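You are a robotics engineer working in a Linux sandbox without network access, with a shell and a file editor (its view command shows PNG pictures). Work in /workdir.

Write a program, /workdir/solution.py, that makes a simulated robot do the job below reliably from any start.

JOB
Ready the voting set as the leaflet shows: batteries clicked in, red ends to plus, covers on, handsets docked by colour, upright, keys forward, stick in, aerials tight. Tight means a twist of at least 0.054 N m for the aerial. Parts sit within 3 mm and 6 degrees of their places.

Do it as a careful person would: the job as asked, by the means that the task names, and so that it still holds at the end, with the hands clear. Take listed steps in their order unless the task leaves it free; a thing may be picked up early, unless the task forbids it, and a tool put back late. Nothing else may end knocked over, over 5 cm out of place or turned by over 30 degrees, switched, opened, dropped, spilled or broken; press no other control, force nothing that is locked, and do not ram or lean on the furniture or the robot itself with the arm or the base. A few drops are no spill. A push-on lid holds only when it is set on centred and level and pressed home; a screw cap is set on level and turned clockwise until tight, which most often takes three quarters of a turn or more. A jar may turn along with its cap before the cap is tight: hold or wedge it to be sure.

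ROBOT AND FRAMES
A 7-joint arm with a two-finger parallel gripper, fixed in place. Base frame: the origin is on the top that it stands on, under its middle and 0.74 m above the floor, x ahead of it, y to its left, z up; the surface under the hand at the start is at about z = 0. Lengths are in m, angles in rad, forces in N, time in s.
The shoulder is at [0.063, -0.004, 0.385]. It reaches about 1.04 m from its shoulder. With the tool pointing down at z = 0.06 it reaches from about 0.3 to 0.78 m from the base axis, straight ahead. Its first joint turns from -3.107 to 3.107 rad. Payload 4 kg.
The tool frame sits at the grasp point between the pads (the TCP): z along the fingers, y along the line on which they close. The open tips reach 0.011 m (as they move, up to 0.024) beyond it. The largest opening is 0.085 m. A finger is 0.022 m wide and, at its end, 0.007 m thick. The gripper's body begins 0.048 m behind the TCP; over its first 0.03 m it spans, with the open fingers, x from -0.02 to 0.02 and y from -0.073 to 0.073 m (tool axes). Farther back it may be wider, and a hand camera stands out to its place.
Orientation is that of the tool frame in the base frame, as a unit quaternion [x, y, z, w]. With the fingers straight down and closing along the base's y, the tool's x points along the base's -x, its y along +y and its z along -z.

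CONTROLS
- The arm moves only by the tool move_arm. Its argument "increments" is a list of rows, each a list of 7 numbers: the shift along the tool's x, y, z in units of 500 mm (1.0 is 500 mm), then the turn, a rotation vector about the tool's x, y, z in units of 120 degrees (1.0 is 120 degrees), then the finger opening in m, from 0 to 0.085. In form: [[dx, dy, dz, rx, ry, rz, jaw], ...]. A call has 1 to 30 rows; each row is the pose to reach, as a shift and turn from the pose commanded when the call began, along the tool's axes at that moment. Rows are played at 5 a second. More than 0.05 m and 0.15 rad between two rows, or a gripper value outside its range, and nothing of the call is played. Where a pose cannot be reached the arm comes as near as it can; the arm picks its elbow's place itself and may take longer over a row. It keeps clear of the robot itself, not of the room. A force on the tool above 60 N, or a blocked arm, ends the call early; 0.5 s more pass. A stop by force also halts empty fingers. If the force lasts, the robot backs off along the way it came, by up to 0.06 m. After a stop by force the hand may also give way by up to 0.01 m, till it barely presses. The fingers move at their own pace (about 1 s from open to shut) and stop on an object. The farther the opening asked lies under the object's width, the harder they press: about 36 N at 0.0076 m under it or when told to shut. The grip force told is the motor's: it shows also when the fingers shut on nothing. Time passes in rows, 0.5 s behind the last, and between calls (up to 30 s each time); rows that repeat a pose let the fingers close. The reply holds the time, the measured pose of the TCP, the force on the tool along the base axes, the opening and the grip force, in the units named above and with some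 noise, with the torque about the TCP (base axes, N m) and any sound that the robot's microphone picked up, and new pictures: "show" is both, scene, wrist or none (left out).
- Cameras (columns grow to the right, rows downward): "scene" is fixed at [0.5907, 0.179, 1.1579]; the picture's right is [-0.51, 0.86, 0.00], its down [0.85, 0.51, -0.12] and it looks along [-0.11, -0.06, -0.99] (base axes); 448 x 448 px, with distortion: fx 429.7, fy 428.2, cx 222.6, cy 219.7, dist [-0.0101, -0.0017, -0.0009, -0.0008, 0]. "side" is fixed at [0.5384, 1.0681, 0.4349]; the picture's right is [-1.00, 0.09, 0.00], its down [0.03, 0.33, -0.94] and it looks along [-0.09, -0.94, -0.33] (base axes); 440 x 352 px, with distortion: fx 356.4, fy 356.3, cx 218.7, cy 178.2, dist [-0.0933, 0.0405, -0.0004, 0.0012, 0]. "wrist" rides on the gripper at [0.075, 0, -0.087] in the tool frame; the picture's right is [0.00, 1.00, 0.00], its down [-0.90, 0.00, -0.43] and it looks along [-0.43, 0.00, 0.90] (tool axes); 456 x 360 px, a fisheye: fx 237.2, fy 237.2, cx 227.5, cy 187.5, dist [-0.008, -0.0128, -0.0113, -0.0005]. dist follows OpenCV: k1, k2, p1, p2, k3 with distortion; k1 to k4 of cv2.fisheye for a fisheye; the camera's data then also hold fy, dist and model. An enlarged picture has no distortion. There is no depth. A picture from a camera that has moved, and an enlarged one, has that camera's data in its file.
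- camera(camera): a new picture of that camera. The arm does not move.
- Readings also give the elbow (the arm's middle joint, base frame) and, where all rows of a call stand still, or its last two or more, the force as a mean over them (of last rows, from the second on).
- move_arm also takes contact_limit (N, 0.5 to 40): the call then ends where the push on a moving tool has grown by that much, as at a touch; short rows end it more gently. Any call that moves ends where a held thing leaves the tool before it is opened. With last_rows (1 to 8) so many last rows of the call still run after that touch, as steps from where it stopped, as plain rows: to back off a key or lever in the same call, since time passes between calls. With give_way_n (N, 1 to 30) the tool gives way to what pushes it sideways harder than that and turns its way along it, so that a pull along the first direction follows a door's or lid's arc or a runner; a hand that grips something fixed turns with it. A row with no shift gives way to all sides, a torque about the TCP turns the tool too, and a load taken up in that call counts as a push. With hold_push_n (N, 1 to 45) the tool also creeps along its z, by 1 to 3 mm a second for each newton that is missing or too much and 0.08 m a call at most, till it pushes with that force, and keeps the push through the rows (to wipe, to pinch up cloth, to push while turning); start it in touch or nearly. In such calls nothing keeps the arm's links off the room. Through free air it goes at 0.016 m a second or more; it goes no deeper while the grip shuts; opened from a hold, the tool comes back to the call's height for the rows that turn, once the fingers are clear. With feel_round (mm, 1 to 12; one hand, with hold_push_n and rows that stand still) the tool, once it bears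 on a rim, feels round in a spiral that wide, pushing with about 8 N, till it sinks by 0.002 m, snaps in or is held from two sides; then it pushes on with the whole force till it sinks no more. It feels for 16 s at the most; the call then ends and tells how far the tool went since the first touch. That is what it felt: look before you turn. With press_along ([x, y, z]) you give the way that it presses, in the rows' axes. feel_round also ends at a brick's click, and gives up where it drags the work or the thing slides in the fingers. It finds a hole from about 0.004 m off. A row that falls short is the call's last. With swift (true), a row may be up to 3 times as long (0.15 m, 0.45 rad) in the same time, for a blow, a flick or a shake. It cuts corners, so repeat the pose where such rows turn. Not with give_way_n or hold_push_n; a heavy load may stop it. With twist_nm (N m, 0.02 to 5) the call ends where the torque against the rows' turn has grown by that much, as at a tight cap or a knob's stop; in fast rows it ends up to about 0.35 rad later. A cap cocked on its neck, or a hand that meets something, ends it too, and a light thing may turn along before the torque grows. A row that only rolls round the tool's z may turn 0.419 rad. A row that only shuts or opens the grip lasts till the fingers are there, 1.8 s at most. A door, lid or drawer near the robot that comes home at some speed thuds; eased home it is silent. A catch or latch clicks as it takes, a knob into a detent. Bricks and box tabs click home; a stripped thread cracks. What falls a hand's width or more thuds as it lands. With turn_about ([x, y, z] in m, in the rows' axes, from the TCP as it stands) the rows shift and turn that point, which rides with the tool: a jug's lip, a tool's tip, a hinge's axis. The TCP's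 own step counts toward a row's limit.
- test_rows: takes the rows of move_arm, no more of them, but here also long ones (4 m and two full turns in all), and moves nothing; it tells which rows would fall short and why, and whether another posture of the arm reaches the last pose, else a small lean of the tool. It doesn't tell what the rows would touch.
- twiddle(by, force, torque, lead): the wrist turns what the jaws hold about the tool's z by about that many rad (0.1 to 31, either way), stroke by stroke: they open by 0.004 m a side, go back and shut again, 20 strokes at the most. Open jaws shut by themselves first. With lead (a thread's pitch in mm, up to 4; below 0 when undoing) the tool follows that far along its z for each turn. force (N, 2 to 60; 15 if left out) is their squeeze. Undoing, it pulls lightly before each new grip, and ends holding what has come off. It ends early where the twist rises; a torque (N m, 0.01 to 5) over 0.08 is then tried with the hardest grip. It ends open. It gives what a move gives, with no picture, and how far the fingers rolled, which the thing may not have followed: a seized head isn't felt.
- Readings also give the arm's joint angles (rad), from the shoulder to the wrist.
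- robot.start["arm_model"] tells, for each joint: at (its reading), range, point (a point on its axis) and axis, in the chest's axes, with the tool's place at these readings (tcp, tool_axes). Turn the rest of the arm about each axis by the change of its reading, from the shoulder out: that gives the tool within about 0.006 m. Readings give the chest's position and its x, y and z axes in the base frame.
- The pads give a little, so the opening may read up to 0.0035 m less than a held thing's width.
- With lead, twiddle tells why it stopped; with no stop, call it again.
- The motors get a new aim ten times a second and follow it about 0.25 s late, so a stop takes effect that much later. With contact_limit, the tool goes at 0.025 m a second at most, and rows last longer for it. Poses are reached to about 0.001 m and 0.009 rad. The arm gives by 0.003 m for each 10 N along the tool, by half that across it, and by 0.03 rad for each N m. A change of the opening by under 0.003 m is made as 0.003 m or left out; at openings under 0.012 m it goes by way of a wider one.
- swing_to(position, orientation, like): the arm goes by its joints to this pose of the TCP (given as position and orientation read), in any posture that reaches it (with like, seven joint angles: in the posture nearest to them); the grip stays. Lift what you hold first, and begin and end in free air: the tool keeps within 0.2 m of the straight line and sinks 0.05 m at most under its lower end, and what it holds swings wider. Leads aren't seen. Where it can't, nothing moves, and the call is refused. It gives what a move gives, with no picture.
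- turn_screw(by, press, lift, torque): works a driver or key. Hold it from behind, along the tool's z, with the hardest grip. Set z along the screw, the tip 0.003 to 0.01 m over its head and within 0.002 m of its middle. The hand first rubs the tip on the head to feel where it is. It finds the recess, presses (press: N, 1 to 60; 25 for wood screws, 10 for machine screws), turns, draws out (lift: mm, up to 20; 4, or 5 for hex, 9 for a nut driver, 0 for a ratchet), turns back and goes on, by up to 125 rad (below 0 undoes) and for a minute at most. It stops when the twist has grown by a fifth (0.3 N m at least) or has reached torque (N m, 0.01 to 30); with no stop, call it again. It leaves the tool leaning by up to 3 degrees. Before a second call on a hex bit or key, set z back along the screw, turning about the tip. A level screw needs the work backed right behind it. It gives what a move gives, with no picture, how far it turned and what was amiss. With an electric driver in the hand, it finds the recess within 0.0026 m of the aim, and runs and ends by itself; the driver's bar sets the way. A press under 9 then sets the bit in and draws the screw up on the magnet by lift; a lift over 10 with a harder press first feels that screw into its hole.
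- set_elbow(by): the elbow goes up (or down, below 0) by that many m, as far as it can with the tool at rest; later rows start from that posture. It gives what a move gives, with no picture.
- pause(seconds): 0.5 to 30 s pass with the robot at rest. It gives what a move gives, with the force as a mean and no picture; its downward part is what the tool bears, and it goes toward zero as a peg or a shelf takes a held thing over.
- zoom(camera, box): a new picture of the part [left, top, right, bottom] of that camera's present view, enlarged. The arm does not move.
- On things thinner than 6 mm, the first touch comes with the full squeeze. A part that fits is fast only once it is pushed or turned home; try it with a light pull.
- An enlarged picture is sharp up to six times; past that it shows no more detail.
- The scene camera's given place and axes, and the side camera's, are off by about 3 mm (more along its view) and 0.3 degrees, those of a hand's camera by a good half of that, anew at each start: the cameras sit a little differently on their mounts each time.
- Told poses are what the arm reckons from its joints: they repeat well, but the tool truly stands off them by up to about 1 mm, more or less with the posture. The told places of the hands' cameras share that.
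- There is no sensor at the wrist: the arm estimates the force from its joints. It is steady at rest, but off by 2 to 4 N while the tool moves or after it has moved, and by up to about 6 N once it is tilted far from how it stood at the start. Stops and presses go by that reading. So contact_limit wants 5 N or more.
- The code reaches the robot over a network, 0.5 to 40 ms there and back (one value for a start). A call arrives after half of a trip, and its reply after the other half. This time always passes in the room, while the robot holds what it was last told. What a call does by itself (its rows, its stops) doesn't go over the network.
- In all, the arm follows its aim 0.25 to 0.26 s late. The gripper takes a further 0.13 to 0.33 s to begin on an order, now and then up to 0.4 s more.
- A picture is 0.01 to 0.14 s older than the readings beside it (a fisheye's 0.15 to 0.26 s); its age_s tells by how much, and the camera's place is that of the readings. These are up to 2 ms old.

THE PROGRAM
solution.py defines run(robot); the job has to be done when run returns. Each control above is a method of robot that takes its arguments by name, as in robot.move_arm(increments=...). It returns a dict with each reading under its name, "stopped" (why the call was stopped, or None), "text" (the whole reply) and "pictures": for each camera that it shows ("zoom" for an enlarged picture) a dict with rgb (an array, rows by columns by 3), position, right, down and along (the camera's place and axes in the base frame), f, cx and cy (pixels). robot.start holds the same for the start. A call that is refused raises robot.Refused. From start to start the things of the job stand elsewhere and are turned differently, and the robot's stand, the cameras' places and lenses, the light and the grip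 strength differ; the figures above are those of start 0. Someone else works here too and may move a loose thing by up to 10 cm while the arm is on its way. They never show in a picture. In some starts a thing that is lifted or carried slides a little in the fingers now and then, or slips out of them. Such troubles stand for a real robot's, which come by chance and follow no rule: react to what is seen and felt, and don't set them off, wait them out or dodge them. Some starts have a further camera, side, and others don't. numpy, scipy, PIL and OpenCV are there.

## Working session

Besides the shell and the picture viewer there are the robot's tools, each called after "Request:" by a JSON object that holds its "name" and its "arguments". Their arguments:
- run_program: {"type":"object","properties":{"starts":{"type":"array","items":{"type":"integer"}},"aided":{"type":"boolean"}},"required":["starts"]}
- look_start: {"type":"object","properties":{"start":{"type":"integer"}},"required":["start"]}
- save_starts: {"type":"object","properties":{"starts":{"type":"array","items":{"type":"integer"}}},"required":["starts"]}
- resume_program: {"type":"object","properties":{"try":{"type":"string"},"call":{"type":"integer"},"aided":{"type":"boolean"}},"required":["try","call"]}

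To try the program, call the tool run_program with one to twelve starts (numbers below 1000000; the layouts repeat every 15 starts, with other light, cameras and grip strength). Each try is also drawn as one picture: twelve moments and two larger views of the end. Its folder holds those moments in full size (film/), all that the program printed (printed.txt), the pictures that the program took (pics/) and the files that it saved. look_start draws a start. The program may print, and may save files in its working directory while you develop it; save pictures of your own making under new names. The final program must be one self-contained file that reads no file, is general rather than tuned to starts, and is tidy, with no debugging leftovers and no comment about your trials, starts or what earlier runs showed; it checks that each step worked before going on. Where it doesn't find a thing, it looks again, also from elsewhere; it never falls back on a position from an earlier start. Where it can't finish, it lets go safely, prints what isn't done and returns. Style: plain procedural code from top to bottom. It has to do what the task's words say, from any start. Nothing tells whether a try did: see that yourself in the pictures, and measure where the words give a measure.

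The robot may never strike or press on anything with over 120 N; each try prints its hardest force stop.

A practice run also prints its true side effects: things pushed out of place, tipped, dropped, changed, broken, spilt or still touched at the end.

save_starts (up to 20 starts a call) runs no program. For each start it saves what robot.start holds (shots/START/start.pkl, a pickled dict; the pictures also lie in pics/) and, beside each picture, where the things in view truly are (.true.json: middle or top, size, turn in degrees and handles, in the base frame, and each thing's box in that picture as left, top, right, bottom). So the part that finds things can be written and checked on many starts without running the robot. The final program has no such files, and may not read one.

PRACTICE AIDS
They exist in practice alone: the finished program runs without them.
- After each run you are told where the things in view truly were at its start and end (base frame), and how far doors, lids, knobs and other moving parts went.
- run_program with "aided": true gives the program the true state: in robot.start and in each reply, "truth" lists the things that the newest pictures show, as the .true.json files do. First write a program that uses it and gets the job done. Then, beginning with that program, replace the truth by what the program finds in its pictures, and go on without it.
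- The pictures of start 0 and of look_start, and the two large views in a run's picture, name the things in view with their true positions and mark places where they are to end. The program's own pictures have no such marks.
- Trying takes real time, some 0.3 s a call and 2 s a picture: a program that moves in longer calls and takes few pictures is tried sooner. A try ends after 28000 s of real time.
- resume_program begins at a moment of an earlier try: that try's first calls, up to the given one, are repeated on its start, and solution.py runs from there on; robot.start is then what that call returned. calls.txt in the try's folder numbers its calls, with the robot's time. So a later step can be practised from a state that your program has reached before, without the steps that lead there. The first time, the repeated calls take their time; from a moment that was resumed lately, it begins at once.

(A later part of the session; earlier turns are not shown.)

```bash
cd /workdir/dev; cat p8_job.py
```

```text
# ---------------------------------------------------------------- the job

def straight(grasp):
    return grasp["pitch"] == 0 and grasp["offset"] == 0


def need(*wanted):
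    for name in wanted:
        if world[name]["pose"] is None:
            trouble(f"the {name} has not been found")


def cells(handset, sides=(-1, 1)):
    """The poses of a handset's empty cells; the red end points to the plus mark, at the top."""
    filled = [world[name]["seat"][1, 3] for name in family(handset) if world[name]["kind"] == "battery"]
    return [(world[handset]["pose"] @ shift(0.003, side * 0.009, 0), 0) for side in sides
            if not any(side * y > 0 for y in filled)]


def over(handset):
    """The handiest pose of the hand above a handset's bay, its posture and its cost."""
    paths = [[world[handset]["pose"] @ hand_down((0.003, 0, z), a) for z in (0.085, 0.025)] for a in (0, np.pi)]
    q, cost = passable(paths, hand_balls(0.066), obstacles(family(handset)))
    k = np.argmin(cost + 0.05 * np.abs(q - bot["joints"]).max(1))
    return paths[k][0], q[k], cost[k]


def look_into(handset):
    hover, q, cost = over(handset)
    if cost == np.inf:
        trouble(f"the hand cannot get over the {handset}")
    set_jaw(min(bot["jaw"], 0.066))
    travel(hover, q)
    look_around()
    locate(handset)


def lay_ready(handset):
    """Sees that a handset lies on its keys where batteries and cover can be set in from above."""
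    need(handset)
    if world[handset]["pose"][2, 2] < 0.9 or over(handset)[2] > 0.8:
        move_aside(handset, [LEVEL])
    if not world[handset]["top known"]:
        look_into(handset)


def click_battery(name, handset, cell):
    """Presses home a battery that lies loose in a cell."""
    snaps = bot["snaps"]
    put(name, moved(cell, 0.004 * Z))
    press_home(cell[:3, 3] + 0.0114 * Z, 0.004)
    if bot["snaps"] == snaps:
        world[name]["balked"] += 1
        lost(name, "did not click in")
    put(name, cell, handset)
    world[name].update(home=True, odd=False)


def fit_battery(handset, count):
    if 2 - len(cells(handset)) >= count:
        return
    lay_ready(handset)
    loose = [name for name in names("battery") if not world[name]["home"] and world[name]["pose"] is not None]
    if not loose:
        trouble("no further battery has been found")
    loose.sort(key=lambda name: gap(world[name]["pose"], world[handset]["pose"])[0])

    def goals():
        return [(moved(cell, 0.008 * Z), cost) for cell, cost in cells(handset)]

    def suits(grasp):
        return straight(grasp) and grasp["width"] < 0.02

    if not any(take_for(name, suits, goals, handset) for name in loose):
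        name = next((name for name in loose if open_grasps(name, grasps(name), obstacles([name]))), loose[0])
        fetch(name, LEVEL, suits, goals, handset)
    goal = line_up(goals, handset)
    if not world[handset]["top known"]:
        trouble(f"the plus marks in the {handset} do not show")
    pushed = tuck_in(goal, -goal[:3, 0])
    press(bot["tool"][2, 3] - 0.003, 2)
    put(handset, pushed @ world[handset]["pose"])
    click_battery(let_go(0.003), handset, moved(pushed @ goal, -0.008 * Z))


def fit_cover(colour):
    name, handset = f"{colour} cover", f"{colour} handset"
    if world[name]["home"]:
        return
    lay_ready(handset)
    need(name)

    def goals():
        return [(world[handset]["pose"] @ flat(0.003, 0, 0.0135, a), 0) for a in (0, np.pi)]

    def suits(grasp):
        return straight(grasp) and grasp["width"] < 0.06

    fetch(name, LEVEL, suits, goals, handset)
    goal = line_up(goals, handset)
    snaps = bot["snaps"]
    pushed = tuck_in(goal, goal[:3, 0] * np.sign(goal[:3, 0] @ bot["tool"][:3, 0]))
    press(bot["tool"][2, 3] - 0.007, 4)
    put(handset, pushed @ world[handset]["pose"])
    let_go()
    press_home(apply(pushed, goal[:3, 3]), 0.002)
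    if bot["snaps"] == snaps:
        lost(name, "did not click on")
    put(name, moved(pushed @ goal, -0.0072 * Z), handset)
    world[name]["home"] = True


def draw_dock_near():
    """Slides the dock a little, by the wall of its middle slot, if a stud is too far for the upright hand."""
    def reach(dock):
        return np.linalg.norm(apply(dock, STUDS)[:, :2] - bot["points"][1, :2], axis=1).max()

    need("dock", *names("handset"))
    if reach(world["dock"]["pose"]) < 0.716 or len(family("dock")) > 1:
        return
    steps = np.arange(-36, 37, 4) * MM
    moves = sorted(grid(steps, steps, np.arange(-12, 13, 4) * DEG), key=lambda move: np.linalg.norm(move * (1, 1, 0.12)))
    moves = [flat(x, y, 0, a) for x, y, a in moves if np.hypot(x, y) < 0.037]
    grips = [hand_down((0, -0.0442, 0.008 + tip_reach(0.0316)), a) for a in (0, np.pi)]
    dock = world["dock"]["pose"]
    moves = [move for move in moves if reach(dock @ move) < 0.71]
    move = next((move for move in moves if room(dock @ move, thing_balls("dock"), obstacles(["dock"]))[0] > 0.006), None)
    if move is None:
        move_aside(min(names("handset"), key=lambda name: gap(world[name]["pose"], dock)[0]), [UPRIGHT])
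        trouble("there was no room to draw the dock nearer")
    paths = [[dock @ shift(z=0.07) @ grip, dock @ grip, dock @ move @ grip] for grip in grips]
    q, cost = passable(paths, hand_balls(0.044), obstacles(["dock"]))
    if cost.min() == np.inf:
        trouble("the hand cannot get at the dock")
    grip = grips[cost.argmin()]
    set_jaw(0.044)
    travel(paths[cost.argmin()][0], q[cost.argmin()])
    look_around()
    locate("dock", dock[:3, 3])
    dock = world["dock"]["pose"]
    glide(dock @ shift(z=0.05) @ grip)
    if not approach(dock @ grip):
        trouble("the hand met something at the dock")
    set_jaw(0.028)
    glide(dock @ move @ grip, stride=0.003, contact_limit=20)
    put("dock", levelled(pose(bot["tool"][:3, :3], (*bot["tool"][:2, 3], (dock @ grip)[2, 3])) @ inverse(grip)))
    set_jaw(0.044)
    nudge(0.07 * Z, stride=0.015)
    locate("dock", dock[:3, 3])


def slot(colour):
    """The pose of a docked handset: upright, with its keys toward the stripe."""
    return world["dock"]["pose"] @ flat(bot["slots"][colour], -0.0161, 0.0605, -90 * DEG) @ UPRIGHT


def dock_handset(colour):
    name = f"{colour} handset"
    if world[name]["home"]:
        return
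    need(name, "dock")

    def goals():
        return [(moved(slot(colour), 0.018 * Z), 0)]

    def suits(grasp):
        return straight(grasp) and grasp["width"] > 0.04

    fetch(name, UPRIGHT, suits, goals)
    enter(goals, 0.006)
    level = (slot(colour) @ inverse(bot["held"]))[2, 3]
    if press(level - 0.004, 10, 0.002) > level + 0.009:
        nudge(0.03 * Z, stride=0.005)
        trouble(f"the {name} sticks in its slot")
    let_go(0.005)
    put(name, slot(colour), "dock")
    world[name]["home"] = True
    nudge(0.055 * Z, stride=0.015)


def plug_stick():
    name = "stick"
    if world[name]["home"]:
        return
    need(name, "dock")

    def goals():
        return [(world["dock"]["pose"] @ flat(0.04, 0.04, 0.0415, a), 0) for a in (0, np.pi)]

    def suits(grasp):
        return 0.015 < grasp["width"] < 0.02

    fetch(name, LEVEL, suits, goals)
    snaps = bot["snaps"]
    goal = enter(goals, 0.0035, 11)
    press(bot["tool"][2, 3] - 0.008, 20, 0.002)
    let_go(0.005)
    put(name, goal, "dock")
    if bot["snaps"] == snaps:
        press_home(goal[:3, 3] + 0.0225 * Z, 0.005)
    else:
        nudge(0.05 * Z, stride=0.015)
    if bot["snaps"] == snaps:
        lost(name, "did not click in")
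    put(name, moved(goal, -0.0058 * Z), "dock")
    world[name]["home"] = True


def twiddle(by, torque):
    """Turns the aerial between the fingers; returns how far they rolled and why they stopped."""
    reply = note(bot["robot"].twiddle(by=by, force=25, torque=torque, lead=float(np.sign(by))))
    bot["jaw"] = bot["width"]
    return abs(float(reply["text"].split("fingers rolled:")[1].split()[0])), reply["stopped"] or ""


def screw_aerial(stud):
    if any(world[name]["home"] and world[name]["seat"][:2, 3] @ stud[:2] > 0 for name in names("aerial")):
        return
    need("dock")
    loose = [name for name in names("aerial") if not world[name]["home"] and world[name]["pose"] is not None]
    if not loose:
        trouble("no further aerial has been found")
    name = min(loose, key=lambda name: np.linalg.norm(world[name]["pose"][:2, 3]))

    def goals():
        return [(world["dock"]["pose"] @ flat(*stud + 0.0515 * Z, a * DEG), 0) for a in range(0, 360, 45)]

    fetch(name, LEVEL, straight, goals)
    regard()
    goal = enter(goals, 0.003)
    level = (goal @ inverse(bot["held"]))[2, 3]
    if press(level - 0.004, 3) < level - 0.003:
        nudge(0.03 * Z, stride=0.01)
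        trouble(f"the {name} misses its stud")
    bot["holds"] = None
    turned, stops, why = 0.0, 0, ""
    while stops < 2 and turned < 40 and "nothing" not in why:
        rolled, why = twiddle(15, 0.1 if stops else 0.08)
        turned += rolled + 0.2
        stops = 0 if "twist" not in why else 1 + stops * (rolled < 0.5)
    if stops < 2 or turned < 15:
        if "nothing" not in why:
            twiddle(-min(turned + 3, 31), 0.3)
        set_jaw(0.002)
        bot["holds"] = name
        nudge(0.03 * Z, stride=0.005, contact_limit=10)
        trouble(f"the {name} does not screw on")
    set_jaw(0.024)
    put(name, moved(goal, -0.0045 * Z), "dock")
    world[name]["home"] = True
    nudge(0.055 * Z, stride=0.015)


def put_right():
    """Clicks in or leaves what has fallen into its place, and sets down on the table what else lies awry."""
    for name in sorted((name for name in world if world[name]["odd"] and world[name]["pose"] is not None),
                       key=lambda name: -extent(name)[1]):
        thing = world[name]
        for handset in names("handset") if thing["kind"] == "battery" and thing["balked"] < 2 else ():
            for k, (cell, _) in enumerate(cells(handset) if world[handset]["pose"] is not None else ()):
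                off = inverse(cell) @ thing["pose"]
                if np.linalg.norm(off[:3, 3] - 0.004 * Z) < 0.005 and off[0, 0] > 0.98 and thing["odd"]:
                    look_into(handset)
                    click_battery(name, handset, cells(handset)[k][0])
        if thing["kind"] == "handset" and world[f"{thing['colour']} cover"]["home"] and world["dock"]["pose"] is not None:
            if np.all(np.less(gap(thing["pose"], slot(thing["colour"])), (0.004, 0.15))):
                put(name, slot(thing["colour"]), "dock")
                thing.update(home=True, odd=False)
        if thing["odd"]:
            move_aside(name)


def get_ready():
    if not bot["calibrated"]:
        need("dock", "leaflet")
        calibrate()
        align_scene()
        bot["calibrated"] = True


def work():
    """Goes through the steps; after trouble it frees the hand, looks again and takes up what is not done."""
    steps = [("finding the things", get_ready)]
    steps += [(f"batteries in the {colour} handset", fit_battery, f"{colour} handset", count)
              for colour in COLOURS for count in (1, 2)]
    steps += [(f"the {colour} cover", fit_cover, colour) for colour in COLOURS]
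    steps += [("bringing the dock within reach", draw_dock_near)]
    steps += [(f"docking the {colour} handset", dock_handset, colour) for colour in COLOURS]
    steps += [("the stick", plug_stick), ("the left aerial", screw_aerial, STUDS[0]),
              ("the right aerial", screw_aerial, STUDS[1])]
    left, setbacks = steps, []
    while left and setbacks.count(len(left)) < 12:
        try:
            free_hand()
            survey()
            put_right()
            for k, (_, step, *arguments) in enumerate(steps):
                left = steps[k:] if len(steps) - k < len(left) else left
                step(*arguments)
            left = []
        except (RuntimeError, bot["robot"].Refused) as why:
            print(f"{left[0][0]}: {why}")
            setbacks.append(len(left))
    return [step[0] for step in left]


def finish():
    """Leaves the hand empty and clear of the things."""
    try:
        free_hand()
        park(bot["table"])
    except (RuntimeError, bot["robot"].Refused) as why:
        print(f"clearing the hand: {why}")
        if bot["holds"]:
            nudge(-bot["tool"][2, 3] * Z, stride=0.005, contact_limit=6)
            let_go()
            back_off()


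def run(robot):
    world.clear()
    bot.clear()
    bot.update({"robot": robot, "holds": None, "snaps": 0, "misses": [], "jaw": 0.085, "gain": np.ones(3),
                "mount error": LEVEL, "scene error": np.zeros(3), "calibrated": False})
    note(robot.start)
    read_arm_model(robot.start)
    add("leaflet", "leaflet", "print")
    add("dock", "dock", "dark")
    for kind, colour in itertools.product(("handset", "cover"), COLOURS):
        add(f"{colour} {kind}", kind, colour)
    for number in range(1, 7):
        add(f"battery {number}", "battery", "yellow")
    for name in ("rack", "holder", "stick", "aerial 1", "aerial 2"):
        add(name, name.split()[0], PAINT[name.split()[0]])
    first = from_above([scene_picture(robot.start["pictures"]["scene"])])
    bot["table"] = spots_on(first, cv2.erode(first["table"], disc(50)), 0.02)
    nudge(max(0.45 - bot["tool"][2, 3], 0) * Z)
    left = work()
    finish()
    print("Not done: " + "; ".join(dict.fromkeys(left)) if left else "The voting set is ready.")
```

```bash
cd /workdir/dev; cat p1_geometry.py p2_arm.py
```

```text
"""Readies the voting set: batteries, covers, handsets, receiver stick, aerials.

Poses are 4 x 4 matrices in the base frame; lengths are in m, angles in rad.
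"""
import itertools

import cv2
import numpy as np
from scipy.spatial import ConvexHull
from scipy.spatial.transform import Rotation

MM = 0.001
DEG = np.pi / 180
X, Y, Z = np.eye(3)
COLOURS = ("orange", "green", "blue")

bot = {}      # the robot, its last readings and its calibration
world = {}    # name -> what is known about that thing


# ---------------------------------------------------------------- poses

def unit(v):
    return np.asarray(v, float) / (np.linalg.norm(v) + 1e-12)


def pose(R=None, p=(0, 0, 0)):
    T = np.eye(4)
    if R is not None:
        T[:3, :3] = R
    T[:3, 3] = p
    return T


def shift(x=0.0, y=0.0, z=0.0):
    return pose(None, (x, y, z))


def turn(axis, angle=1.0):
    return pose(cv2.Rodrigues(np.asarray(axis, float) * angle)[0])


def inverse(T):
    return pose(T[:3, :3].T, -T[:3, :3].T @ T[:3, 3])


def apply(T, points):
    return np.asarray(points, float) @ T[:3, :3].T + T[:3, 3]


def moved(T, v):
    return shift(*v) @ T


def flat(x, y, z, yaw):
    return shift(x, y, z) @ turn(Z, yaw)


def yaw_of(T):
    return np.arctan2(T[1, 0], T[0, 0])


def rotvec(R):
    return Rotation.from_matrix(R[:3, :3]).as_rotvec()


def gap(A, B):
    """Distance and angle between two poses."""
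    return np.linalg.norm(A[:3, 3] - B[:3, 3]), np.linalg.norm(rotvec(inverse(A) @ B))


def between(A, B, t):
    T = A @ turn(rotvec(inverse(A) @ B), t)
    T[:3, 3] = (1 - t) * A[:3, 3] + t * B[:3, 3]
    return T


def levelled(T):
    """The nearest pose in which a thing rests on one of its faces."""
    k = np.argmax(np.abs(T[2, :3]))
    axis = np.cross(T[:3, k] * np.sign(T[2, k]), Z)
    return pose(turn(unit(axis), np.arcsin(np.linalg.norm(axis)))[:3, :3] @ T[:3, :3], T[:3, 3])


def hand_down(p, yaw, pitch=0.0, roll=0.0):
    """Tool pose with the camera's side toward yaw; pitch swings the fingers toward that side."""
    return flat(*p, yaw) @ turn(X, np.pi) @ turn(Y, pitch) @ turn(X, roll)


# ---------------------------------------------------------------- shapes (given in mm)
# A shape is a list of convex parts, each a set of points and a radius of rounding.

def box(x0, x1, y0, y1, z0, z1, r=0.0):
    corners = itertools.product((x0 + r, x1 - r), (y0 + r, y1 - r), (z0 + r, z1 - r))
    return np.array(list(corners), float) * MM, r * MM


def patch(x, y, length, width, z=0.0):
    return box(x - length / 2, x + length / 2, y - width / 2, y + width / 2, z, z)


def rod(axis, rings, r=0.0):
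    """A round part along an axis, through rings of (place, diameter)."""
    a = np.linspace(0, 2 * np.pi, 24, endpoint=False)
    points = [np.roll([s, (d / 2 - r) * np.cos(t), (d / 2 - r) * np.sin(t)], axis) for s, d in rings for t in a]
    return np.array(points) * MM, r * MM


def tip_reach(width):
    """How far the finger tips stand beyond the TCP at this opening."""
    return np.sqrt(0.05715 ** 2 - (width / 2 - 0.006) ** 2) - 0.03298


def pad(width, side):
    tip, y = tip_reach(width) / MM, width / 2 / MM
    rim = [(s * (11 - 3.6 + 3.6 * np.cos(a)), tip - 3.6 + 3.6 * np.sin(a))
           for s in (1, -1) for a in np.linspace(0, np.pi / 2, 5)]
    rim += [(11, tip - 36), (-11, tip - 36)]
    return np.array([(x, side * d, z) for x, z in rim for d in (y, y + 6.6)]) * MM, 0.0


def finger_backs(width):
    """What stands behind the pads: finger bones, links and the gripper's body."""
    tip, y = tip_reach(width) / MM, width / 2 / MM
    parts = [box(-20, 20, -40, 40, -90, -47)]
    for side in (1, -1):
        knuckle = box(-15, 15, side * (y + 1), side * (y + 22), tip - 50, tip - 37)[0]
        root = box(-20, 20, side * 6, side * 62, -78, -70)[0]
        parts += [box(-8, 8, side * (y + 6), side * (y + 13.5), tip - 40, tip - 4),
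                  (np.vstack([knuckle, root]), 0.0)]
    return parts


def fingers(width):
    return [pad(width, 1), pad(width, -1)] + finger_backs(width)


def placed(shape, T):
    return [(apply(T, points), r) for points, r in shape]


def rectangle(half_x, half_y, z, count=32):
    """Points spread round a rectangle, in m."""
    corners = np.array([[1, 1], [-1, 1], [-1, -1], [1, -1], [1, 1]]) * [half_x, half_y]
    way = np.cumsum([0, half_x, half_y, half_x, half_y])
    s = (np.arange(count) + 0.5) / count * way[-1]
    return np.column_stack([np.interp(s, way, corners[:, 0]), np.interp(s, way, corners[:, 1]), np.full(count, z)])


def grid(xs, ys, zs):
    return np.array(list(itertools.product(xs, ys, zs)), float)


# ---------------------------------------------------------------- the things
# Each frame lies in the middle of its thing; the leaflet's lies in its lower edge.
# battery: x to the red end.  handset: x to the top, z to the back.  cover: z to the outside.
# stick and aerial: z away from the plug or nut.  dock and leaflet: y to the back.

HALF = {kind: np.array(size) * MM / 2 for kind, size in {
    "battery": (50, 14.2, 14.2), "cover": (66, 50, 11), "handset": (124, 50, 23), "stick": (19, 9.5, 46),
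    "aerial": (14, 14, 91), "dock": (270, 120, 44), "holder": (140, 40, 22), "rack": (186, 62, 10),
    "leaflet": (420, 314, 0)}.items()}
SHAPES = {
    "battery": [rod(0, [(-24.2, 14.2), (23.2, 14.2)], 0.5)],
    "cover": [box(-33, 33, -25, 25, -5.5, 5.2, 0.6)],
    "handset": [box(-62, 62, -25, 25, -11.5, 11.5, 1.8)],
    "open handset": [box(-62, -30.4, -25, 25, -11.5, 11.5, 1.8), box(36.4, 62, -25, 25, -11.5, 11.5, 1.8),
                     box(-62, 62, -25, 25, -11.5, 1.2, 1.8), box(-27, 33, -21.5, 21.5, 0, 4)],
    "stick": [box(-9.45, 9.45, -4.75, 4.75, -11.7, 23, 1.0)],
    "aerial": [rod(2, [(-45.5, 12.9), (-0.7, 14), (42.5, 7.9), (45.5, 4.1)])],
    "dock": [box(-134.8, 134.8, -59.9, 59.9, -22, 22)],
    "holder": [box(-70, 70, -20, 20, -11, 11)],
    "rack": [box(-93, 93, -31, 31, -5, 5)],
    "leaflet": [(np.array([[x, y, z] for x in (-210, 210) for y, z in ((0, 4), (157, 270))]) * MM, 0.0)]}
PAINT = {"battery": "battery", "stick": "white", "aerial": "dark", "dock": "dark", "holder": "tan", "rack": "tan",
         "leaflet": "white"}

LEVEL = np.eye(4)
UPRIGHT = turn(Y, -90 * DEG)
FACES = [LEVEL, turn(X, np.pi)] + [turn(axis, a * DEG) for axis in (X, Y) for a in (90, -90)]
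RESTS = {"handset": [LEVEL, UPRIGHT] + FACES[1:4], "cover": [LEVEL] + FACES[2:4], "battery": [LEVEL],
         "stick": [LEVEL] + FACES[2:4], "aerial": [LEVEL] + FACES[4:]}

SHEET = shift(0, 0.0785, 0.137) @ turn(X, 59.5 * DEG)
SLOTS = (-80, 0, 80)
DOCK_MARKS = [patch(x, -44.1, 50.2, 12.2, 22) for x in SLOTS] + [patch(40, 40, 18.1, 11.1, 22)]
DOCK_SLOTS = [patch(x, -16.1, 51.6, 24.6, 22) for x in SLOTS]
DOCK_TOP = [patch(0, 0, 269.6, 119.8, 22)]
STUDS = np.array([(-117, 42, 22), (117, 42, 22)]) * MM
STUD_PINS = [(rod(2, [(0, 6), (7, 6), (8.5, 4)])[0] + stud, 0.0) for stud in STUDS]
PLUG = box(-6, 6, -2.3, 2.3, -23, -11.7)
KEYS = patch(12.5, 0, 85, 40, -11.5)
CELLS = [patch(3, y, 48, 12, 4) for y in (-9, 9)]
CELL_PRINT = [patch(1.85, y, 38.1, 9.7, -6.5) for y in (-8.9, 8.9)]
HOLLOWS = {"dock": [patch(x, -16.1, 54, 27, -1.5) for x in SLOTS] + [patch(40, 40, 15, 8, 18.5)],
           "rack": [patch(x, 0, 17, 54, 0) for x in range(-75, 76, 30)],
           "holder": [patch(x, 0, 17, 17, -7) for x in (-50, 50)] + [patch(0, 0, 22, 12, 1)],
           "open handset": [patch(3, 0, 56, 35, -3.4)]}


# ---------------------------------------------------------------- the arm's kinematics

def read_arm_model(start):
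    model = start["arm_model"]
    chest = pose(np.array(start["chest axes"]).T, start["chest position"])
    bot["at"] = np.array(model["at"])
    bot["limits"] = np.array(model["range"]).T + [[0.12, 0.1, 0.12, 0.3, 0.12, 0.1, 0.25],
                                                  [-0.12, -0.1, -0.12, -0.1, -0.12, -0.1, -0.25]]
    bot["points"] = apply(chest, model["point"])
    bot["axes"] = np.array([unit(chest[:3, :3] @ axis) for axis in model["axis"]])
    axes = Rotation.from_matrix(np.array(model["tool_axes"]).T).as_matrix()
    bot["tcp"] = chest @ pose(axes, model["tcp"])


def forward(q):
    """Tool poses, and points on and directions of the joints' axes, for rows of joint angles."""
    T = np.tile(np.eye(4), (len(q), 1, 1))
    points, axes = [], []
    for j, (point, axis) in enumerate(zip(bot["points"], bot["axes"])):
        points.append(T[:, :3, :3] @ point + T[:, :3, 3])
        axes.append(T[:, :3, :3] @ axis)
        step = np.tile(np.eye(4), (len(q), 1, 1))
        step[:, :3, :3] = Rotation.from_rotvec(np.outer(q[:, j] - bot["at"][j], axis)).as_matrix()
        step[:, :3, 3] = point - step[:, :3, :3] @ point
        T = T @ step
    return T @ bot["tcp"], np.stack(points, 1), np.stack(axes, 1)


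def solve(goals, q, rounds=25):
    """Joint angles near q that reach each of the tool poses, and which of them do."""
    goals, q = np.asarray(goals), np.clip(q, *bot["limits"])
    for _ in range(rounds + 1):
        T, points, axes = forward(q)
        twist = Rotation.from_matrix(goals[:, :3, :3] @ T[:, :3, :3].transpose(0, 2, 1)).as_rotvec()
        miss = np.hstack([goals[:, :3, 3] - T[:, :3, 3], 0.3 * twist])
        if np.abs(miss).max() < 0.0002:
            break
        J = np.concatenate([np.cross(axes, T[:, None, :3, 3] - points), 0.3 * axes], 2)
        free = np.ones(q.shape + (1,))
        for _ in range(2):
            K = J * free
            step = (K @ np.linalg.solve(K.transpose(0, 2, 1) @ K + 1e-4 * np.eye(6), miss[..., None]))[..., 0]
            free[(q <= bot["limits"][0]) & (step < 0) | (q >= bot["limits"][1]) & (step > 0)] = 0
        q = np.clip(q + step / np.maximum(1, np.abs(step).max(1, keepdims=True) / 0.4), *bot["limits"])
    return q, np.abs(miss).max(1) < 0.0008


def strain(q):
    """How awkward a posture is: the elbow swung aside, stretched or folded, a wrist near its end."""
    over = np.maximum(np.abs(q[:, 4:]) - [1.2, 1.6, 2.3], 0)
    return (0.5 * q[:, 2] ** 2 + np.sum(over ** 2 * [0.5, 4, 2], 1)
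            + 6 * np.maximum(0.7 - q[:, 3], 0) ** 2 + 10 * np.maximum(q[:, 3] - 2.2, 0) ** 2)


def postures(goals):
    """The easiest elbow-up posture for each tool pose, and its strain (inf where there is none)."""
    goals = np.asarray(goals)
    wrist = goals[:, :3, 3] - 0.31 * goals[:, :3, 2] - bot["points"][1]
    best, cost = np.zeros((len(goals), 7)), np.full(len(goals), np.inf)
    span = np.linalg.norm(wrist, axis=1)
    for swivel in (0.0, 0.6, -0.6):
        i = np.flatnonzero((span > 0.24) & (span < 0.74) & (cost > 0.3))
        if len(i) == 0:
            break
        q = np.zeros((len(i), 7))
        q[:, 0] = np.arctan2(wrist[i, 1], wrist[i, 0]) + swivel
        q[:, 2] = swivel
        q[:, 3] = np.arccos(np.clip((span[i] ** 2 - 0.2759) / 0.2645, -1, 1))
        q[:, 1] = np.arccos(wrist[i, 2] / span[i]) - np.arcsin(0.3143 * np.sin(q[:, 3]) / span[i])
        q[:, 5] = 0.5
        T = forward(q)[0]
        q[:, 6] = np.arctan2(-np.sum(goals[i, :3, 0] * T[:, :3, 1], 1), np.sum(goals[i, :3, 0] * T[:, :3, 0], 1))
        q, reached = solve(goals[i], q)
        new = np.where(reached & (np.abs(q[:, 2]) < 1.4), strain(q), np.inf)
        better = new < cost[i]
        best[i[better]], cost[i[better]] = q[better], new[better]
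    return best, cost
```

```bash
cd /workdir/dev; cat p3_vision.py p4_space.py | head -c 29500
```

```text
# ---------------------------------------------------------------- pictures

CAMERA_MOUNT = shift(0.0751, 0, -0.0867) @ turn(Y, -0.4446) @ turn(Z, 90 * DEG)
WOOD = np.array([175.0, 155.0, 125.0])
HUES = {"orange": (23, 18), "green": (135, 56), "blue": (221, 31), "yellow": (51, 15), "red": (0, 15),
        "tan": (33, 16), "brass": (42, 15)}


def camera_pose(pic):
    return pose(np.stack([pic["right"], pic["down"], pic["along"]], 1), pic["position"])


def project(pic, points):
    x, y, z = np.moveaxis(apply(inverse(pic["pose"]), points), -1, 0)
    d = pic.get("dist")
    if d is not None and pic["model"] == "fisheye":
        r = np.hypot(x, y) + 1e-12
        t = np.minimum(np.arctan2(r, z), 1.3)
        k = t * (1 + d[0] * t ** 2 + d[1] * t ** 4 + d[2] * t ** 6 + d[3] * t ** 8) / r
        u, v = x * k, y * k
    else:
        u, v = x / np.maximum(z, 0.005), y / np.maximum(z, 0.005)
        if d is not None:
            rr = np.minimum(u * u + v * v, 1.5)
            k = 1 + d[0] * rr + d[1] * rr ** 2 + d[4] * rr ** 3
            u, v = (u * k + 2 * d[2] * u * v + d[3] * (rr + 2 * u * u),
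                    v * k + 2 * d[3] * u * v + d[2] * (rr + 2 * v * v))
    return np.stack([pic["cx"] + pic["f"] * u, pic["cy"] + pic.get("fy", pic["f"]) * v], -1)


def sample(image, uv):
    rows = np.resize(uv.astype(np.float32), (uv.size // 1000 + 1, 500, 2))
    values = cv2.remap(image, rows, None, cv2.INTER_LINEAR, borderMode=cv2.BORDER_CONSTANT)
    return values.reshape(-1, *image.shape[2:])[:uv.size // 2].reshape(uv.shape[:-1] + image.shape[2:])


def prepared(raw, gain=1.0, mount_error=LEVEL):
    """A picture with its camera's pose corrected and its colour cast taken out."""
    pic = dict(raw)
    pic["pose"] = camera_pose(raw) @ mount_error
    pic["image"] = cv2.GaussianBlur(raw["rgb"].astype(np.float32), (0, 0), 0.7) * np.float32(gain)
    pic["hsv"] = cv2.cvtColor(pic["image"] + 3, cv2.COLOR_RGB2HSV)
    pic["seen"] = np.ones(raw["rgb"].shape[:2], np.float32)
    pic["maps"] = {}
    return pic


def white_balance(rgb):
    """Gains that give the table, the commonest warm colour in view, its usual tone."""
    pixels = rgb.reshape(-1, 3)[::5].astype(float)
    warm = pixels[(pixels[:, 0] > 1.15 * pixels[:, 2]) & (pixels[:, 1] > 1.05 * pixels[:, 2]) & (pixels[:, 0] > 45)]
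    return WOOD / np.median(warm, 0) if len(warm) > 100 else np.ones(3)


def within(values, low, high, soft):
    return np.clip(np.minimum(values - low, high - values) / soft + 0.5, 0, 1)


def likeness(pic, colour):
    """A map that falls off where this colour ends."""
    if colour not in pic["maps"]:
        hue, sat, value = cv2.split(pic["hsv"])
        if colour in HUES:
            middle, reach = HUES[colour]
            m = sat * within((hue - middle + 180) % 360 - 180, -reach, reach, 8) * np.clip(value / 25 - 0.6, 0, 1)
        elif colour == "battery":
            m = sat * np.clip(value / 25 - 0.6, 0, 1) * within(np.abs((hue + 157) % 360 - 180), 14, 42, 6)
        elif colour == "white":
            m = np.clip(1 - 2 * sat, 0, 1) * np.clip(value / 120, 0, 1)
        elif colour == "pale":
            m = 0.5 * np.log(value * (1 - sat) + 10)
        else:
            m = np.log(value + 10) * (0.5 if colour == "bright" else -0.5)
        pic["maps"][colour] = m.astype(np.float32)
    return pic["maps"][colour]


def disc(radius):
    return cv2.getStructuringElement(cv2.MORPH_ELLIPSE, (2 * radius + 1, 2 * radius + 1))


def presence(pic, colour):
    """A map from 0 to 1 of where the picture shows this colour."""
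    if (colour, "is") not in pic["maps"]:
        hue, sat, value = cv2.split(pic["hsv"])
        if colour == "table":
            m = within(hue, 20, 58, 8) * within(sat, 0.16, 0.42, 0.04) * within(value, 60, 999, 20)
        elif colour == "tan":
            m = within(hue, 22, 42, 4) * within(sat, 0.37, 0.66, 0.08) * within(value, 45, 999, 20)
        elif colour == "white":
            m = within(sat, -1, 0.18, 0.06) * within(value, 90, 999, 30)
        elif colour == "dark":
            m = within(sat, -1, 0.42, 0.1) * within(value, -99, 105, 30) * (1 - presence(pic, "table"))
        elif colour == "print":
            paper = cv2.morphologyEx(pic["image"][..., 2], cv2.MORPH_CLOSE, disc(12))
            marks = (pic["image"][..., 2] < 0.8 * paper) & (sat < 0.3) & (paper > 110) & (pic["seen"] > 0)
            m = cv2.morphologyEx(marks.astype(np.uint8), cv2.MORPH_CLOSE, disc(28))
        else:
            m = within(likeness(pic, colour), {"green": 0.33, "blue": 0.42}.get(colour, 0.52), 9, 0.16)
        pic["maps"][colour, "is"] = m.astype(np.float32)
    return pic["maps"][colour, "is"]


def draw(pic, shape, grow=0.0):
    """The pixels that a shape (in the base frame) covers, grown by so many pixels."""
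    mask = np.zeros(pic["image"].shape[:2], np.uint8)
    for points, r in shape:
        depth = np.linalg.norm(points.mean(0) - pic["pose"][:3, 3])
        hull = cv2.convexHull(np.round(np.clip(project(pic, points), -3000, 3000) * 8).astype(np.int32))
        cv2.fillConvexPoly(mask, hull, 1, shift=3)
        edge = int(round(2 * (grow + r * pic["f"] / depth)))
        if edge > 1:
            cv2.polylines(mask, [hull], True, 1, edge, shift=3)
    return mask


def outline(pic, shape, T):
    """Points on a shape's outline (in its own frame), their outward normals and rounding in pixels."""
    parts = placed(shape, T)
    found = []
    for k, ((own, r), (points, _)) in enumerate(zip(shape, parts)):
        uv = project(pic, points)
        ring = cv2.convexHull(uv.astype(np.float32), returnPoints=False).ravel()
        a, b = ring, np.roll(ring, -1)
        step = uv[b] - uv[a]
        length = np.linalg.norm(step, axis=1) + 1e-9
        ends = np.cumsum(length)
        s = np.arange(1.0, ends[-1], max(2.0, ends[-1] / 160))
        i = np.searchsorted(ends, s)
        t = 1 - (ends[i] - s) / length[i]
        spots = own[a[i]] + t[:, None] * (own[b[i]] - own[a[i]])
        seen = apply(T, spots)
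        at = project(pic, seen)
        normal = step[i, ::-1] * [1, -1] / length[i, None]
        normal *= np.sign(np.sum((at - uv[ring].mean(0)) * normal, 1))[:, None]
        bulge = r * pic["f"] / np.linalg.norm(seen - pic["pose"][:3, 3], axis=1)
        free = np.ones(len(s), bool)
        if len(shape) > 1 and len(s):
            others = draw(pic, parts[:k] + parts[k + 1:]).astype(np.float32)
            free = sample(others, at + normal * (bulge[:, None] + 2.5)) < 0.3
        found.append(np.column_stack([spots, normal, bulge])[free])
    found = np.vstack(found)
    return found[:, :3], found[:, 3:5], found[:, 5]


def find_edges(pic, colour, at, normal, reach):
    """How far along each normal the colour ends, and whether it clearly does."""
    s = np.arange(-reach - 2.0, reach + 2.01, 0.5)
    line = at[:, None] + s[None, :, None] * normal[:, None]
    side = normal[:, None, ::-1] * [1, -1]
    m, rgb = (sum(sample(image, line + k * side) for k in (-1, 0, 1)) / 3
              for image in (likeness(pic, colour), pic["image"]))
    fall = np.maximum(m[:, :-8] - m[:, 8:], 0)
    contrast = np.linalg.norm(rgb[:, 3:-5] - rgb[:, 5:-3], axis=2)
    rows = np.arange(len(at))
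    k = np.argmax(fall * np.sqrt(contrast) * (1 - 0.4 * (s[4:-4] / reach) ** 2), 1)
    near = np.clip(k[:, None] + np.arange(-2, 3), 0, fall.shape[1] - 1)
    k = np.clip(near[rows, np.argmax(contrast[rows[:, None], near], 1)], 1, fall.shape[1] - 2)
    a, b, c = (contrast[rows, k + j] for j in (-1, 0, 1))
    offset = s[4 + k] + 0.5 * np.clip(0.5 * (c - a) / np.maximum(2 * b - a - c, 1e-6), -1, 1)
    return offset, (fall[rows, k] > 0.08) & (b > 3)


def fit(layers, T, slack, axes=LEVEL, reaches=(12, 7, 4, 2.5, 2)):
    """Moves a model until its outline lies on the edges in one or more pictures.

    layers lists (picture, shape, colour); slack tells how far the pose may stray along and about
    the given axes. Returns the pose and the share of the visible outline that lies on edges.
    """
    axes, slack = axes[:3, :3], np.maximum(slack, 1e-7)
    total, share = np.zeros(6), 0.0
    for reach in reaches:
        found, count = [], 0
        for pic, shape, colour in layers:
            spots, normal, bulge = outline(pic, shape, T)
            if len(spots):
                at = project(pic, apply(T, spots)) + normal * bulge[:, None]
                visible = sample(pic["seen"][5:-5, 5:-5], at - 5) > 0.9
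                offset, clear = find_edges(pic, colour, at, normal, reach)
                goal, k = np.sum(at * normal, 1) + offset - bulge, visible & clear
                found.append((pic, spots[k], normal[k], goal[k]))
                count += visible.sum()
        if sum(len(goal) for *_, goal in found) < 12:
            return T, 0.0
        for scale in (reach / 2, reach / 3, reach / 4, reach / 4):
            rows = []
            for pic, spots, normal, goal in found:
                points = apply(T, spots)
                along = np.sum(project(pic, points + 1e-5 * np.eye(4, 3)[:, None]) * normal, 2)
                slope = (along[:3] - along[3]).T / 1e-5
                rows.append(np.column_stack([slope @ axes, np.cross(points - T[:3, 3], slope) @ axes, goal - along[3]]))
            J, miss = np.vstack(rows)[:, :6] * slack, np.vstack(rows)[:, 6]
            w = 0.5 / (1 + (miss / scale) ** 2) ** 2
            step = np.linalg.solve(J.T @ (J * w[:, None]) + np.eye(6), J.T @ (w * miss) - total / slack) * slack
            total += step
            T = pose(turn(axes @ step[3:])[:3, :3] @ T[:3, :3], T[:3, 3] + axes @ step[:3])
        share = np.sum(np.abs(miss) < 1.2) / max(count, 30)
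    return T, share


def hide(pic, shape, grow=3):
    """Marks what a shape (in the base frame) covers as not to be looked at."""
    pic["seen"] = pic["seen"] * (1 - draw(pic, shape, grow))


def level_of(pic, image, points):
    """The mean of a map over the last but one axis of the points, as far as they are seen, and the seen share."""
    uv = project(pic, points)
    seen = sample(pic["seen"], uv)
    return np.sum(sample(image, uv) * seen, -1) / np.maximum(seen.sum(-1), 1), seen.mean(-1)


def probes(kind, colour, rest):
    """Where a thing resting at the origin shows which colour, and the rings round it that do not."""
    x, y, z = np.abs(rest[:3, :3]) @ HALF[kind]
    inside = [(rectangle(x - min(0.003, x / 2), y - min(0.003, y / 2), 2 * z), colour)]
    rings = [rectangle(x + 0.006, y + 0.006, level) for level in (0, 2 * z)]
    if kind == "battery":
        inside = [(grid(range(-21, 12, 4), (-4, 0, 4), (11,)) * MM, "yellow"),
                  (grid((17, 20), (-3, 3), (11,)) * MM, "red")]
    elif kind == "leaflet":
        inside = [(apply(SHEET, grid(range(-180, 181, 40), range(-130, 131, 37), (0,)) * MM), colour)]
        rings = [apply(SHEET, rectangle(0.215, 0.162, 0, 60))]
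    elif kind in ("stick", "aerial") and z > y and z > x:
        inside = [(grid((-2 * MM, 2 * MM), (0,), np.linspace(0.7 * z, 1.9 * z, 8)), colour)]
        rings = [rectangle(x + 0.006, y + 0.006, level, 16) for level in (0.6 * z, 2 * z)]
    return inside, rings


def match(pic, colour, inside, rings, spots, yaw):
    """How well the picture shows a thing, given by its probes, at each spot."""
    levels = [level_of(pic, presence(pic, c), spots[:, None] + apply(turn(Z, yaw), points)) for points, c in inside]
    beyond = []
    for ring in rings:
        uv = project(pic, spots[:, None] + apply(turn(Z, yaw), ring))
        beyond.append(sample(presence(pic, colour), uv) * sample(pic["seen"], uv))
    return np.mean([level * np.minimum(1, seen / 0.7) for level, seen in levels], 0) - np.min(beyond, 0).mean(1)


def search(pic, kind, colour, rest, spots):
    """The pose, near one of the spots, in which a resting thing suits the picture best, and how well."""
    inside, rings = probes(kind, colour, rest)
    points, step = inside[0][0], search_step(kind)
    yaws = np.linspace(-np.pi, np.pi, int(5 * np.abs(points[:, :2]).max() / step) + 8, endpoint=False)
    cloud = np.array([apply(turn(Z, 2.4 * k), point) for k, point in enumerate(points[:32])])
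    hint = np.prod(level_of(pic, presence(pic, colour), spots[:, None] + cloud), 0)
    spots = spots[np.argsort(-hint)[:min(2000, np.sum(hint > 0.08))]]
    best, score = None, 0.0
    for _ in range(3 if len(spots) else 0):
        for yaw in yaws:
            value = match(pic, colour, inside, rings, spots, yaw)
            if kind == "leaflet":
                value -= spots @ turn(Z, yaw)[:3, 1] < 0.1
            if value.max() > score:
                best, score = (spots[value.argmax()], yaw), value.max()
        if best is None:
            break
        step /= 2.5
        spots = best[0] + grid(range(-2, 3), range(-2, 3), (0,)) * step
        yaws = best[1] + np.arange(-2, 3) * (yaws[1] - yaws[0]) / 2.5
    return (None, 0.0) if best is None else (resting(kind, rest, *best[0], best[1]), score)


def search_step(kind):
    return float(np.clip(0.25 * np.sort(HALF[kind])[1], 0.004, 0.015))


def resting(kind, rest, x, y, floor, yaw):
    return flat(x, y, floor + np.abs(rest[2, :3]) @ HALF[kind], yaw) @ rest


# ---------------------------------------------------------------- room to move

STAND = [(shift(0.0175, 0.0415, 0.0825), (0.104, 0.173, 0.018)), (shift(0.06, 0, 0.25), (0.05, 0.05, 0.17)),
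         (shift(-0.05, 0.17, 0.65), (0.03, 0.03, 0.55))]
STAND += [(flat(0, 0, 0.03, k * 45 * DEG), (0.111, 0.046, 0.035)) for k in range(4)]


def obstacles(skip=()):
    """Boxes, as pose and half size, round the robot's stand, the things and the wall behind the leaflet."""
    boxes = list(STAND)
    for name, thing in world.items():
        T = thing["pose"]
        if name in skip or T is None:
            continue
        if name == "leaflet":
            boxes += [(T @ SHEET @ shift(z=-0.03), (0.215, 0.162, 0.035)), (T @ shift(0, 0.44, 0.7), (1.5, 0.2, 0.7))]
        elif thing["kind"] == "aerial":
            boxes += [(T, (0.004, 0.004, 0.0455)), (T @ shift(z=-0.015), (0.006, 0.006, 0.03))]
        elif model_of(name) == "open handset":
            boxes += [(T @ shift(*points.mean(0)), np.ptp(points, axis=0) / 2 + r) for points, r in shape_of(name)]
        elif thing["on"] not in names("handset") or model_of(thing["on"]) == "open handset":
            boxes.append((T, HALF[thing["kind"]]))
    return boxes


def hand_balls(width):
    """Balls (x, y, z, radius) that fill the hand and wrist, in the tool frame."""
    tip, y = tip_reach(width) / MM, width / 2 / MM
    balls = [(0, s, -68, 22) for s in (-18, 0, 18)] + [(62, s, -160, 26) for s in (-28, 0, 28)]
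    balls += [(0, 0, -108, 41), (0, 0, -135, 44), (81, 0, -100, 26), (55, 0, -118, 15), (-48, 0, -105, 26)]
    balls += [(0, 0, z, 52) for z in (-165, -205, -245, -285)]
    for side in (1, -1):
        balls += [(x, side * (y + 3.3), tip - z, 3.5) for x in (-7.5, 0, 7.5) for z in (3.5, 10, 18, 30)]
        balls += [(x, side * (y + 8.5), tip - z, 5) for x in (-3.5, 3.5) for z in (7, 16, 28)]
        knuckle, root = np.array([y + 19, tip - 48]), np.array([47 + y / 3, -85])
        for s, z in (knuckle - [12, -2], knuckle, (knuckle + root) / 2, root):
            balls += [(x, side * s, z, 11) for x in (-8, 8)]
    return np.array(balls) * MM


def thing_balls(kind, T=LEVEL):
    r = min(0.005, HALF[kind].min())
    spans = [np.linspace(r - half, half - r, int(np.ceil((half - r) / 0.007)) + 1) for half in HALF[kind]]
    centres = apply(T, grid(*spans))
    return np.column_stack([centres, np.full(len(centres), r)])


def distance(centres, radii, boxes):
    """For each row of balls, how near it comes to a box."""
    nearest = np.full(len(centres), 1.0)
    for T, half in boxes:
        d = np.abs((centres - T[:3, 3]) @ T[:3, :3]) - half
        d = np.linalg.norm(np.maximum(d, 0), axis=2) + np.minimum(d.max(2), 0) - radii
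        nearest = np.minimum(nearest, d.min(1))
    return nearest


def carried(tools, balls):
    tools = np.reshape(tools, (-1, 4, 4))
    return np.einsum("nij,mj->nmi", tools[:, :3, :3], balls[:, :3]) + tools[:, None, :3, 3]


def room(tools, balls, boxes):
    return distance(carried(tools, balls), balls[:, 3], boxes)


def height(tools, balls):
    return (carried(tools, balls)[..., 2] - balls[:, 3]).min(1)


def arm_room(q, boxes):
    """How near the forearm comes to a box."""
    points = forward(q)[1]
    share = np.linspace(0, 1, 9)[:, None]
    return distance(points[:, None, 3] * (1 - share) + points[:, None, 5] * share, 0.06, boxes)


def load_balls():
    """The hand as it is now, with what it holds."""
    balls = hand_balls(max(bot["width"], bot["jaw"]))
    return np.vstack([balls, thing_balls(world[bot["holds"]]["kind"], bot["held"])]) if bot["holds"] else balls


def margin(tools, free):
    """The room wanted at each pose of a way; less near its ends, where there may be little."""
    travelled = np.cumsum(np.r_[0, np.linalg.norm(np.diff(tools[:, :3, 3], axis=0), axis=1)])
    wanted = np.minimum(free[0] + travelled / 8, free[-1] + (travelled[-1] - travelled) / 8)
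    return np.minimum(0.8 * wanted, 0.025) - 0.001


def inland(points):
    """How far inside the well-covered part of the table the points lie."""
    rim = ConvexHull(bot["table"][:, :2]).equations
    return -(points[:, :2] @ rim[:, :2].T + rim[:, 2]).max(1)


def clear_way(q0, q1):
    """Postures through which the arm gets from q0 to q1, raised at the shoulder as far as needed."""
    balls, boxes = load_balls(), obstacles(family(bot["holds"]))
    shoulder = np.eye(7)[1]
    best, most = None, -1.0
    for lift, ramp in [(0, 0.5)] + list(itertools.product((0.1, 0.2, 0.35, 0.55, 0.8, 1.1), (0.2, 0))):
        stops = [q0, q0 + ramp * (q1 - q0) - lift * shoulder, q1 - ramp * (q1 - q0) - lift * shoulder, q1]
        stops = stops if lift else [q0, q1]
        q = np.vstack([np.linspace(a, b, int(np.abs((b - a) * [4, 4, 3, 3, 2, 2, 1]).max() / 0.1) + 2)
                       for a, b in zip(stops, stops[1:])])
        tools = forward(q)[0]
        free = np.min([room(tools, balls, boxes), height(tools, balls), arm_room(q, boxes)], 0)
        spare = (free - margin(tools, free)).min()
        if spare > 0:
            return stops[1:]
        if spare > most and free.min() > 0.003:
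            best, most = stops[1:], spare
    return best


def polar(T):
    """A tool pose as bearing and distance from the shoulder, height, lean (two numbers) and heading."""
    x, y = T[:2, 3] - bot["points"][1, :2]
    local = turn(Z, -np.arctan2(y, x)) @ T
    lean = unit(np.cross(-Z, local[:3, 2])) * np.arccos(min(1, -local[2, 2]))
    return np.array([np.arctan2(y, x), np.hypot(x, y), T[2, 3], *lean[:2], yaw_of(turn(-lean) @ local)])


def from_polar(bearing, reach, z, lean_x, lean_y, heading):
    return (flat(*bot["points"][1, :2], z, bearing) @ shift(reach) @ turn((lean_x, lean_y, 0))
            @ hand_down((0, 0, 0), heading))


def low_way(goal, q):
    """Tool poses that take what is held to a goal low over the table, and round the other things if they can."""
    balls, boxes = load_balls(), obstacles(family(bot["holds"]))
    start, end, t = polar(bot["tool"]), polar(goal), np.linspace(0, 1, 37)
    end[5] += 2 * np.pi * np.round((q[6] - bot["joints"][6] - end[5] + start[5]) / (2 * np.pi))
    ways, costs = [], []
    for bulge in np.arange(-4, 5) * 0.06:
        places = start + np.outer(t, end - start) + np.outer(bulge * np.sin(np.pi * t), np.eye(6)[1])
        tools = np.array([from_polar(*place) for place in places])
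        free = np.minimum(room(tools, balls, boxes), height(tools, balls))
        wanted, lift = margin(tools, free), np.zeros(len(t))
        while np.any(free < wanted) and lift.max() < 0.2:
            i = np.flatnonzero(free < wanted)
            lift[i] += 0.015
            raised = [moved(tools[k], lift[k] * Z) for k in i]
            free[i] = np.minimum(room(raised, balls, boxes), height(raised, balls))
        centres = (tools @ bot["held"])[:, :3, 3]
        steps = np.r_[0, np.linalg.norm(np.diff(centres, axis=0), axis=1)]
        apart = np.abs(np.cumsum(steps) - np.cumsum(steps)[:, None])
        lift = (lift - np.maximum(apart - 0.02, 0)).max(1)
        tools[:, 2, 3] += lift
        over_things = distance((centres * (1, 1, 0) + 0.005 * Z)[:, None], 0.025, boxes) < 0
        risk = 1 + 25 * lift + 2 * over_things + 40 * np.maximum(0.03 - inland(centres), 0)
        ways.append(tools)
        costs.append(steps @ risk if room(tools, balls, boxes).min() > min(0.003, *wanted) else np.inf)
    ways, costs, joints = np.array(ways), np.array(costs), np.tile(bot["joints"], (len(ways), 1))
    for k in range(0, len(t), 3):
        joints, reached = solve(ways[:, k], joints, 12)
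        costs += np.where(reached & (arm_room(joints, boxes) > 0.01), 0.05 * strain(joints), np.inf)
    return [*ways[costs.argmin()], goal] if costs.min() < np.inf else None


# ---------------------------------------------------------------- moving

def trouble(why):
    raise RuntimeError(why)


def lost(name, what_happened):
    """Raises trouble with a thing that has to be looked for afresh."""
    world[name].update(on=None, home=False, unsure=world[name]["kind"] in RESTS)
    trouble(f"the {name} {what_happened}")


def note(reply, still=False):
    """Keeps the readings of a reply."""
    bot.update(tool=pose(Rotation.from_quat(reply["orientation"]).as_matrix(), reply["position"]),
               joints=np.array(reply["joint angles"]), width=reply["width"], force=np.array(reply["force"]),
               stopped=reply["stopped"], still=still)
    bot["snaps"] += any(word in line for line in reply["text"].splitlines() if line.startswith("heard")
                        for word in ("snap", "click"))
    if bot["holds"]:
        put(bot["holds"], bot["tool"] @ bot["held"])
    return reply


def check_hold():
    """Raises trouble if what was held has left the fingers."""
    name = bot["holds"]
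    if name and bot["width"] < bot["held width"] - 0.003:
        bot["holds"] = None
        lost(name, "slipped out of the fingers")


def play(steps, **options):
    """Plays steps in the tool frame as rows; tells whether they were stopped."""
    rows = [[float(v) for v in (*step[:3, 3] / 0.5, *rotvec(step) / (120 * DEG), bot["jaw"])] for step in steps]
    note(bot["robot"].move_arm(increments=rows, **options))
    if bot["stopped"] and bot["holds"]:
        stopped = bot["stopped"]
        note(bot["robot"].pause(seconds=1.0), still=True)
        bot["stopped"] = stopped
    check_hold()
    return bool(bot["stopped"])


def glide(goal, stride=0.03, **options):
    """Moves the tool in a straight line; tells whether it was stopped on the way."""
    while True:
        step = inverse(bot["tool"]) @ goal
        length, angle = gap(LEVEL, step)
        count = int(max(1, np.ceil(length / stride), np.ceil(angle / 0.12)))
        stopped = play([between(LEVEL, step, k / count) for k in range(1, min(count, 30) + 1)], **options)
        if stopped or count <= 30:
            return stopped


def follow(way):
    """Moves the tool gently through a row of poses, with the elbow kept up; tells whether it was stopped on the way."""
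    way = [bot["tool"]] + way
    time = np.cumsum([0] + [np.max(np.divide(gap(a, b), (0.02, 0.1))) + 1e-6 for a, b in zip(way, way[1:])])
    places = np.interp(np.linspace(0, time[-1], int(time[-1]) + 2)[1:], time, range(len(way)))
    poses = [between(way[int(k)], way[int(np.ceil(k))], k % 1) for k in places]
    for k in range(0, len(poses), 14):
        if play([inverse(bot["tool"]) @ T for T in poses[k:k + 14]]):
            return True
        if abs(bot["joints"][2]) > 0.5:
            note(bot["robot"].set_elbow(by=0.3))
            check_hold()
    return False


def nudge(v, **options):
    return glide(moved(bot["tool"], v), **options)


def approach(goal):
    """Goes slowly to a pose that should be free; tells whether it got there or nearly, and backs off if not."""
    start = bot["tool"]
    if glide(goal, stride=0.005, contact_limit=8) and gap(bot["tool"], goal)[0] > 0.004:
        glide(start)
        return False
    return True


def settle(goal, point=(0, 0, 0)):
    """Brings a point of the tool frame as near to its goal as steps of 1 mm and half a degree allow."""
    for _ in range(4):
        error = inverse(bot["tool"]) @ goal
        options = []
        for extra in grid((0, -1, 1), (0, -1, 1), (0,)):
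            angles = (np.round(rotvec(error) / (0.5 * DEG) * 0.85) + extra) * 0.5 * DEG
            way = apply(error, point) - apply(turn(angles), point)
            step = np.round(way / MM * 0.9) * MM
            cost = np.hypot(np.linalg.norm((way - step)[:2]), 0.025 * np.linalg.norm(angles - rotvec(error)))
            options.append((cost + 0.00005 * (step.any() or angles.any()), step, angles))
        _, step, angles = min(options, key=lambda option: option[0])
        if not step.any() and not angles.any():
            return
        play([shift(*step) @ turn(angles)] * 2)


def set_jaw(width):
    if abs(width - bot["jaw"]) > 0.002:
        bot["jaw"] = float(np.clip(width, 0, 0.085))
        play([LEVEL])


def rest():
    if not bot["still"]:
        note(bot["robot"].pause(seconds=0.5), still=True)
        check_hold()


def swing(goal, like):
    try:
        note(bot["robot"].swing_to(position=goal[:3, 3].tolist(), like=like.tolist(),
                                   orientation=Rotation.from_matrix(goal[:3, :3]).as_quat().tolist()))
    except bot["robot"].Refused:
        way = [between(bot["tool"], goal, t) for t in np.linspace(0.1, 1, 10)]
        if min(room(way, load_balls(), obstacles(family(bot["holds"]))).min(), height(way, load_balls()).min()) < 0.005:
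            raise
        glide(goal, stride=0.02)
    if bot["stopped"]:
        rest()
        trouble("the arm was stopped in a swing")
    check_hold()


def travel(goal, q=None):
    """Takes the arm to a pose in free air, round what is in the way; a load goes low and slowly."""
    if q is None:
        (q,), (cost,) = postures([goal])
        if cost == np.inf:
            trouble("a place is out of reach")
    way = low_way(goal, q) if bot["holds"] else None
    if way and follow(way):
        trouble("the arm was stopped on its way")
    if way and gap(bot["tool"], goal)[0] < 0.01:
        return
    for _ in range(3):
        stops = clear_way(bot["joints"], q)
        if stops:
            break
        nudge(0.04 * Z, stride=0.01, contact_limit=10)
    else:
        trouble("there is no clear way for the arm")
    for stop in stops:
        parts = int(np.abs((stop - bot["joints"]) * [1, 1, 0.7, 0.7, 0.5, 0.5, 0]).max() / 0.9) + 1
        for like in np.linspace(bot["joints"], stop, parts + 1)[1:]:
            swing(goal if np.allclose(like, q) else forward(like[None])[0][0], like)
```

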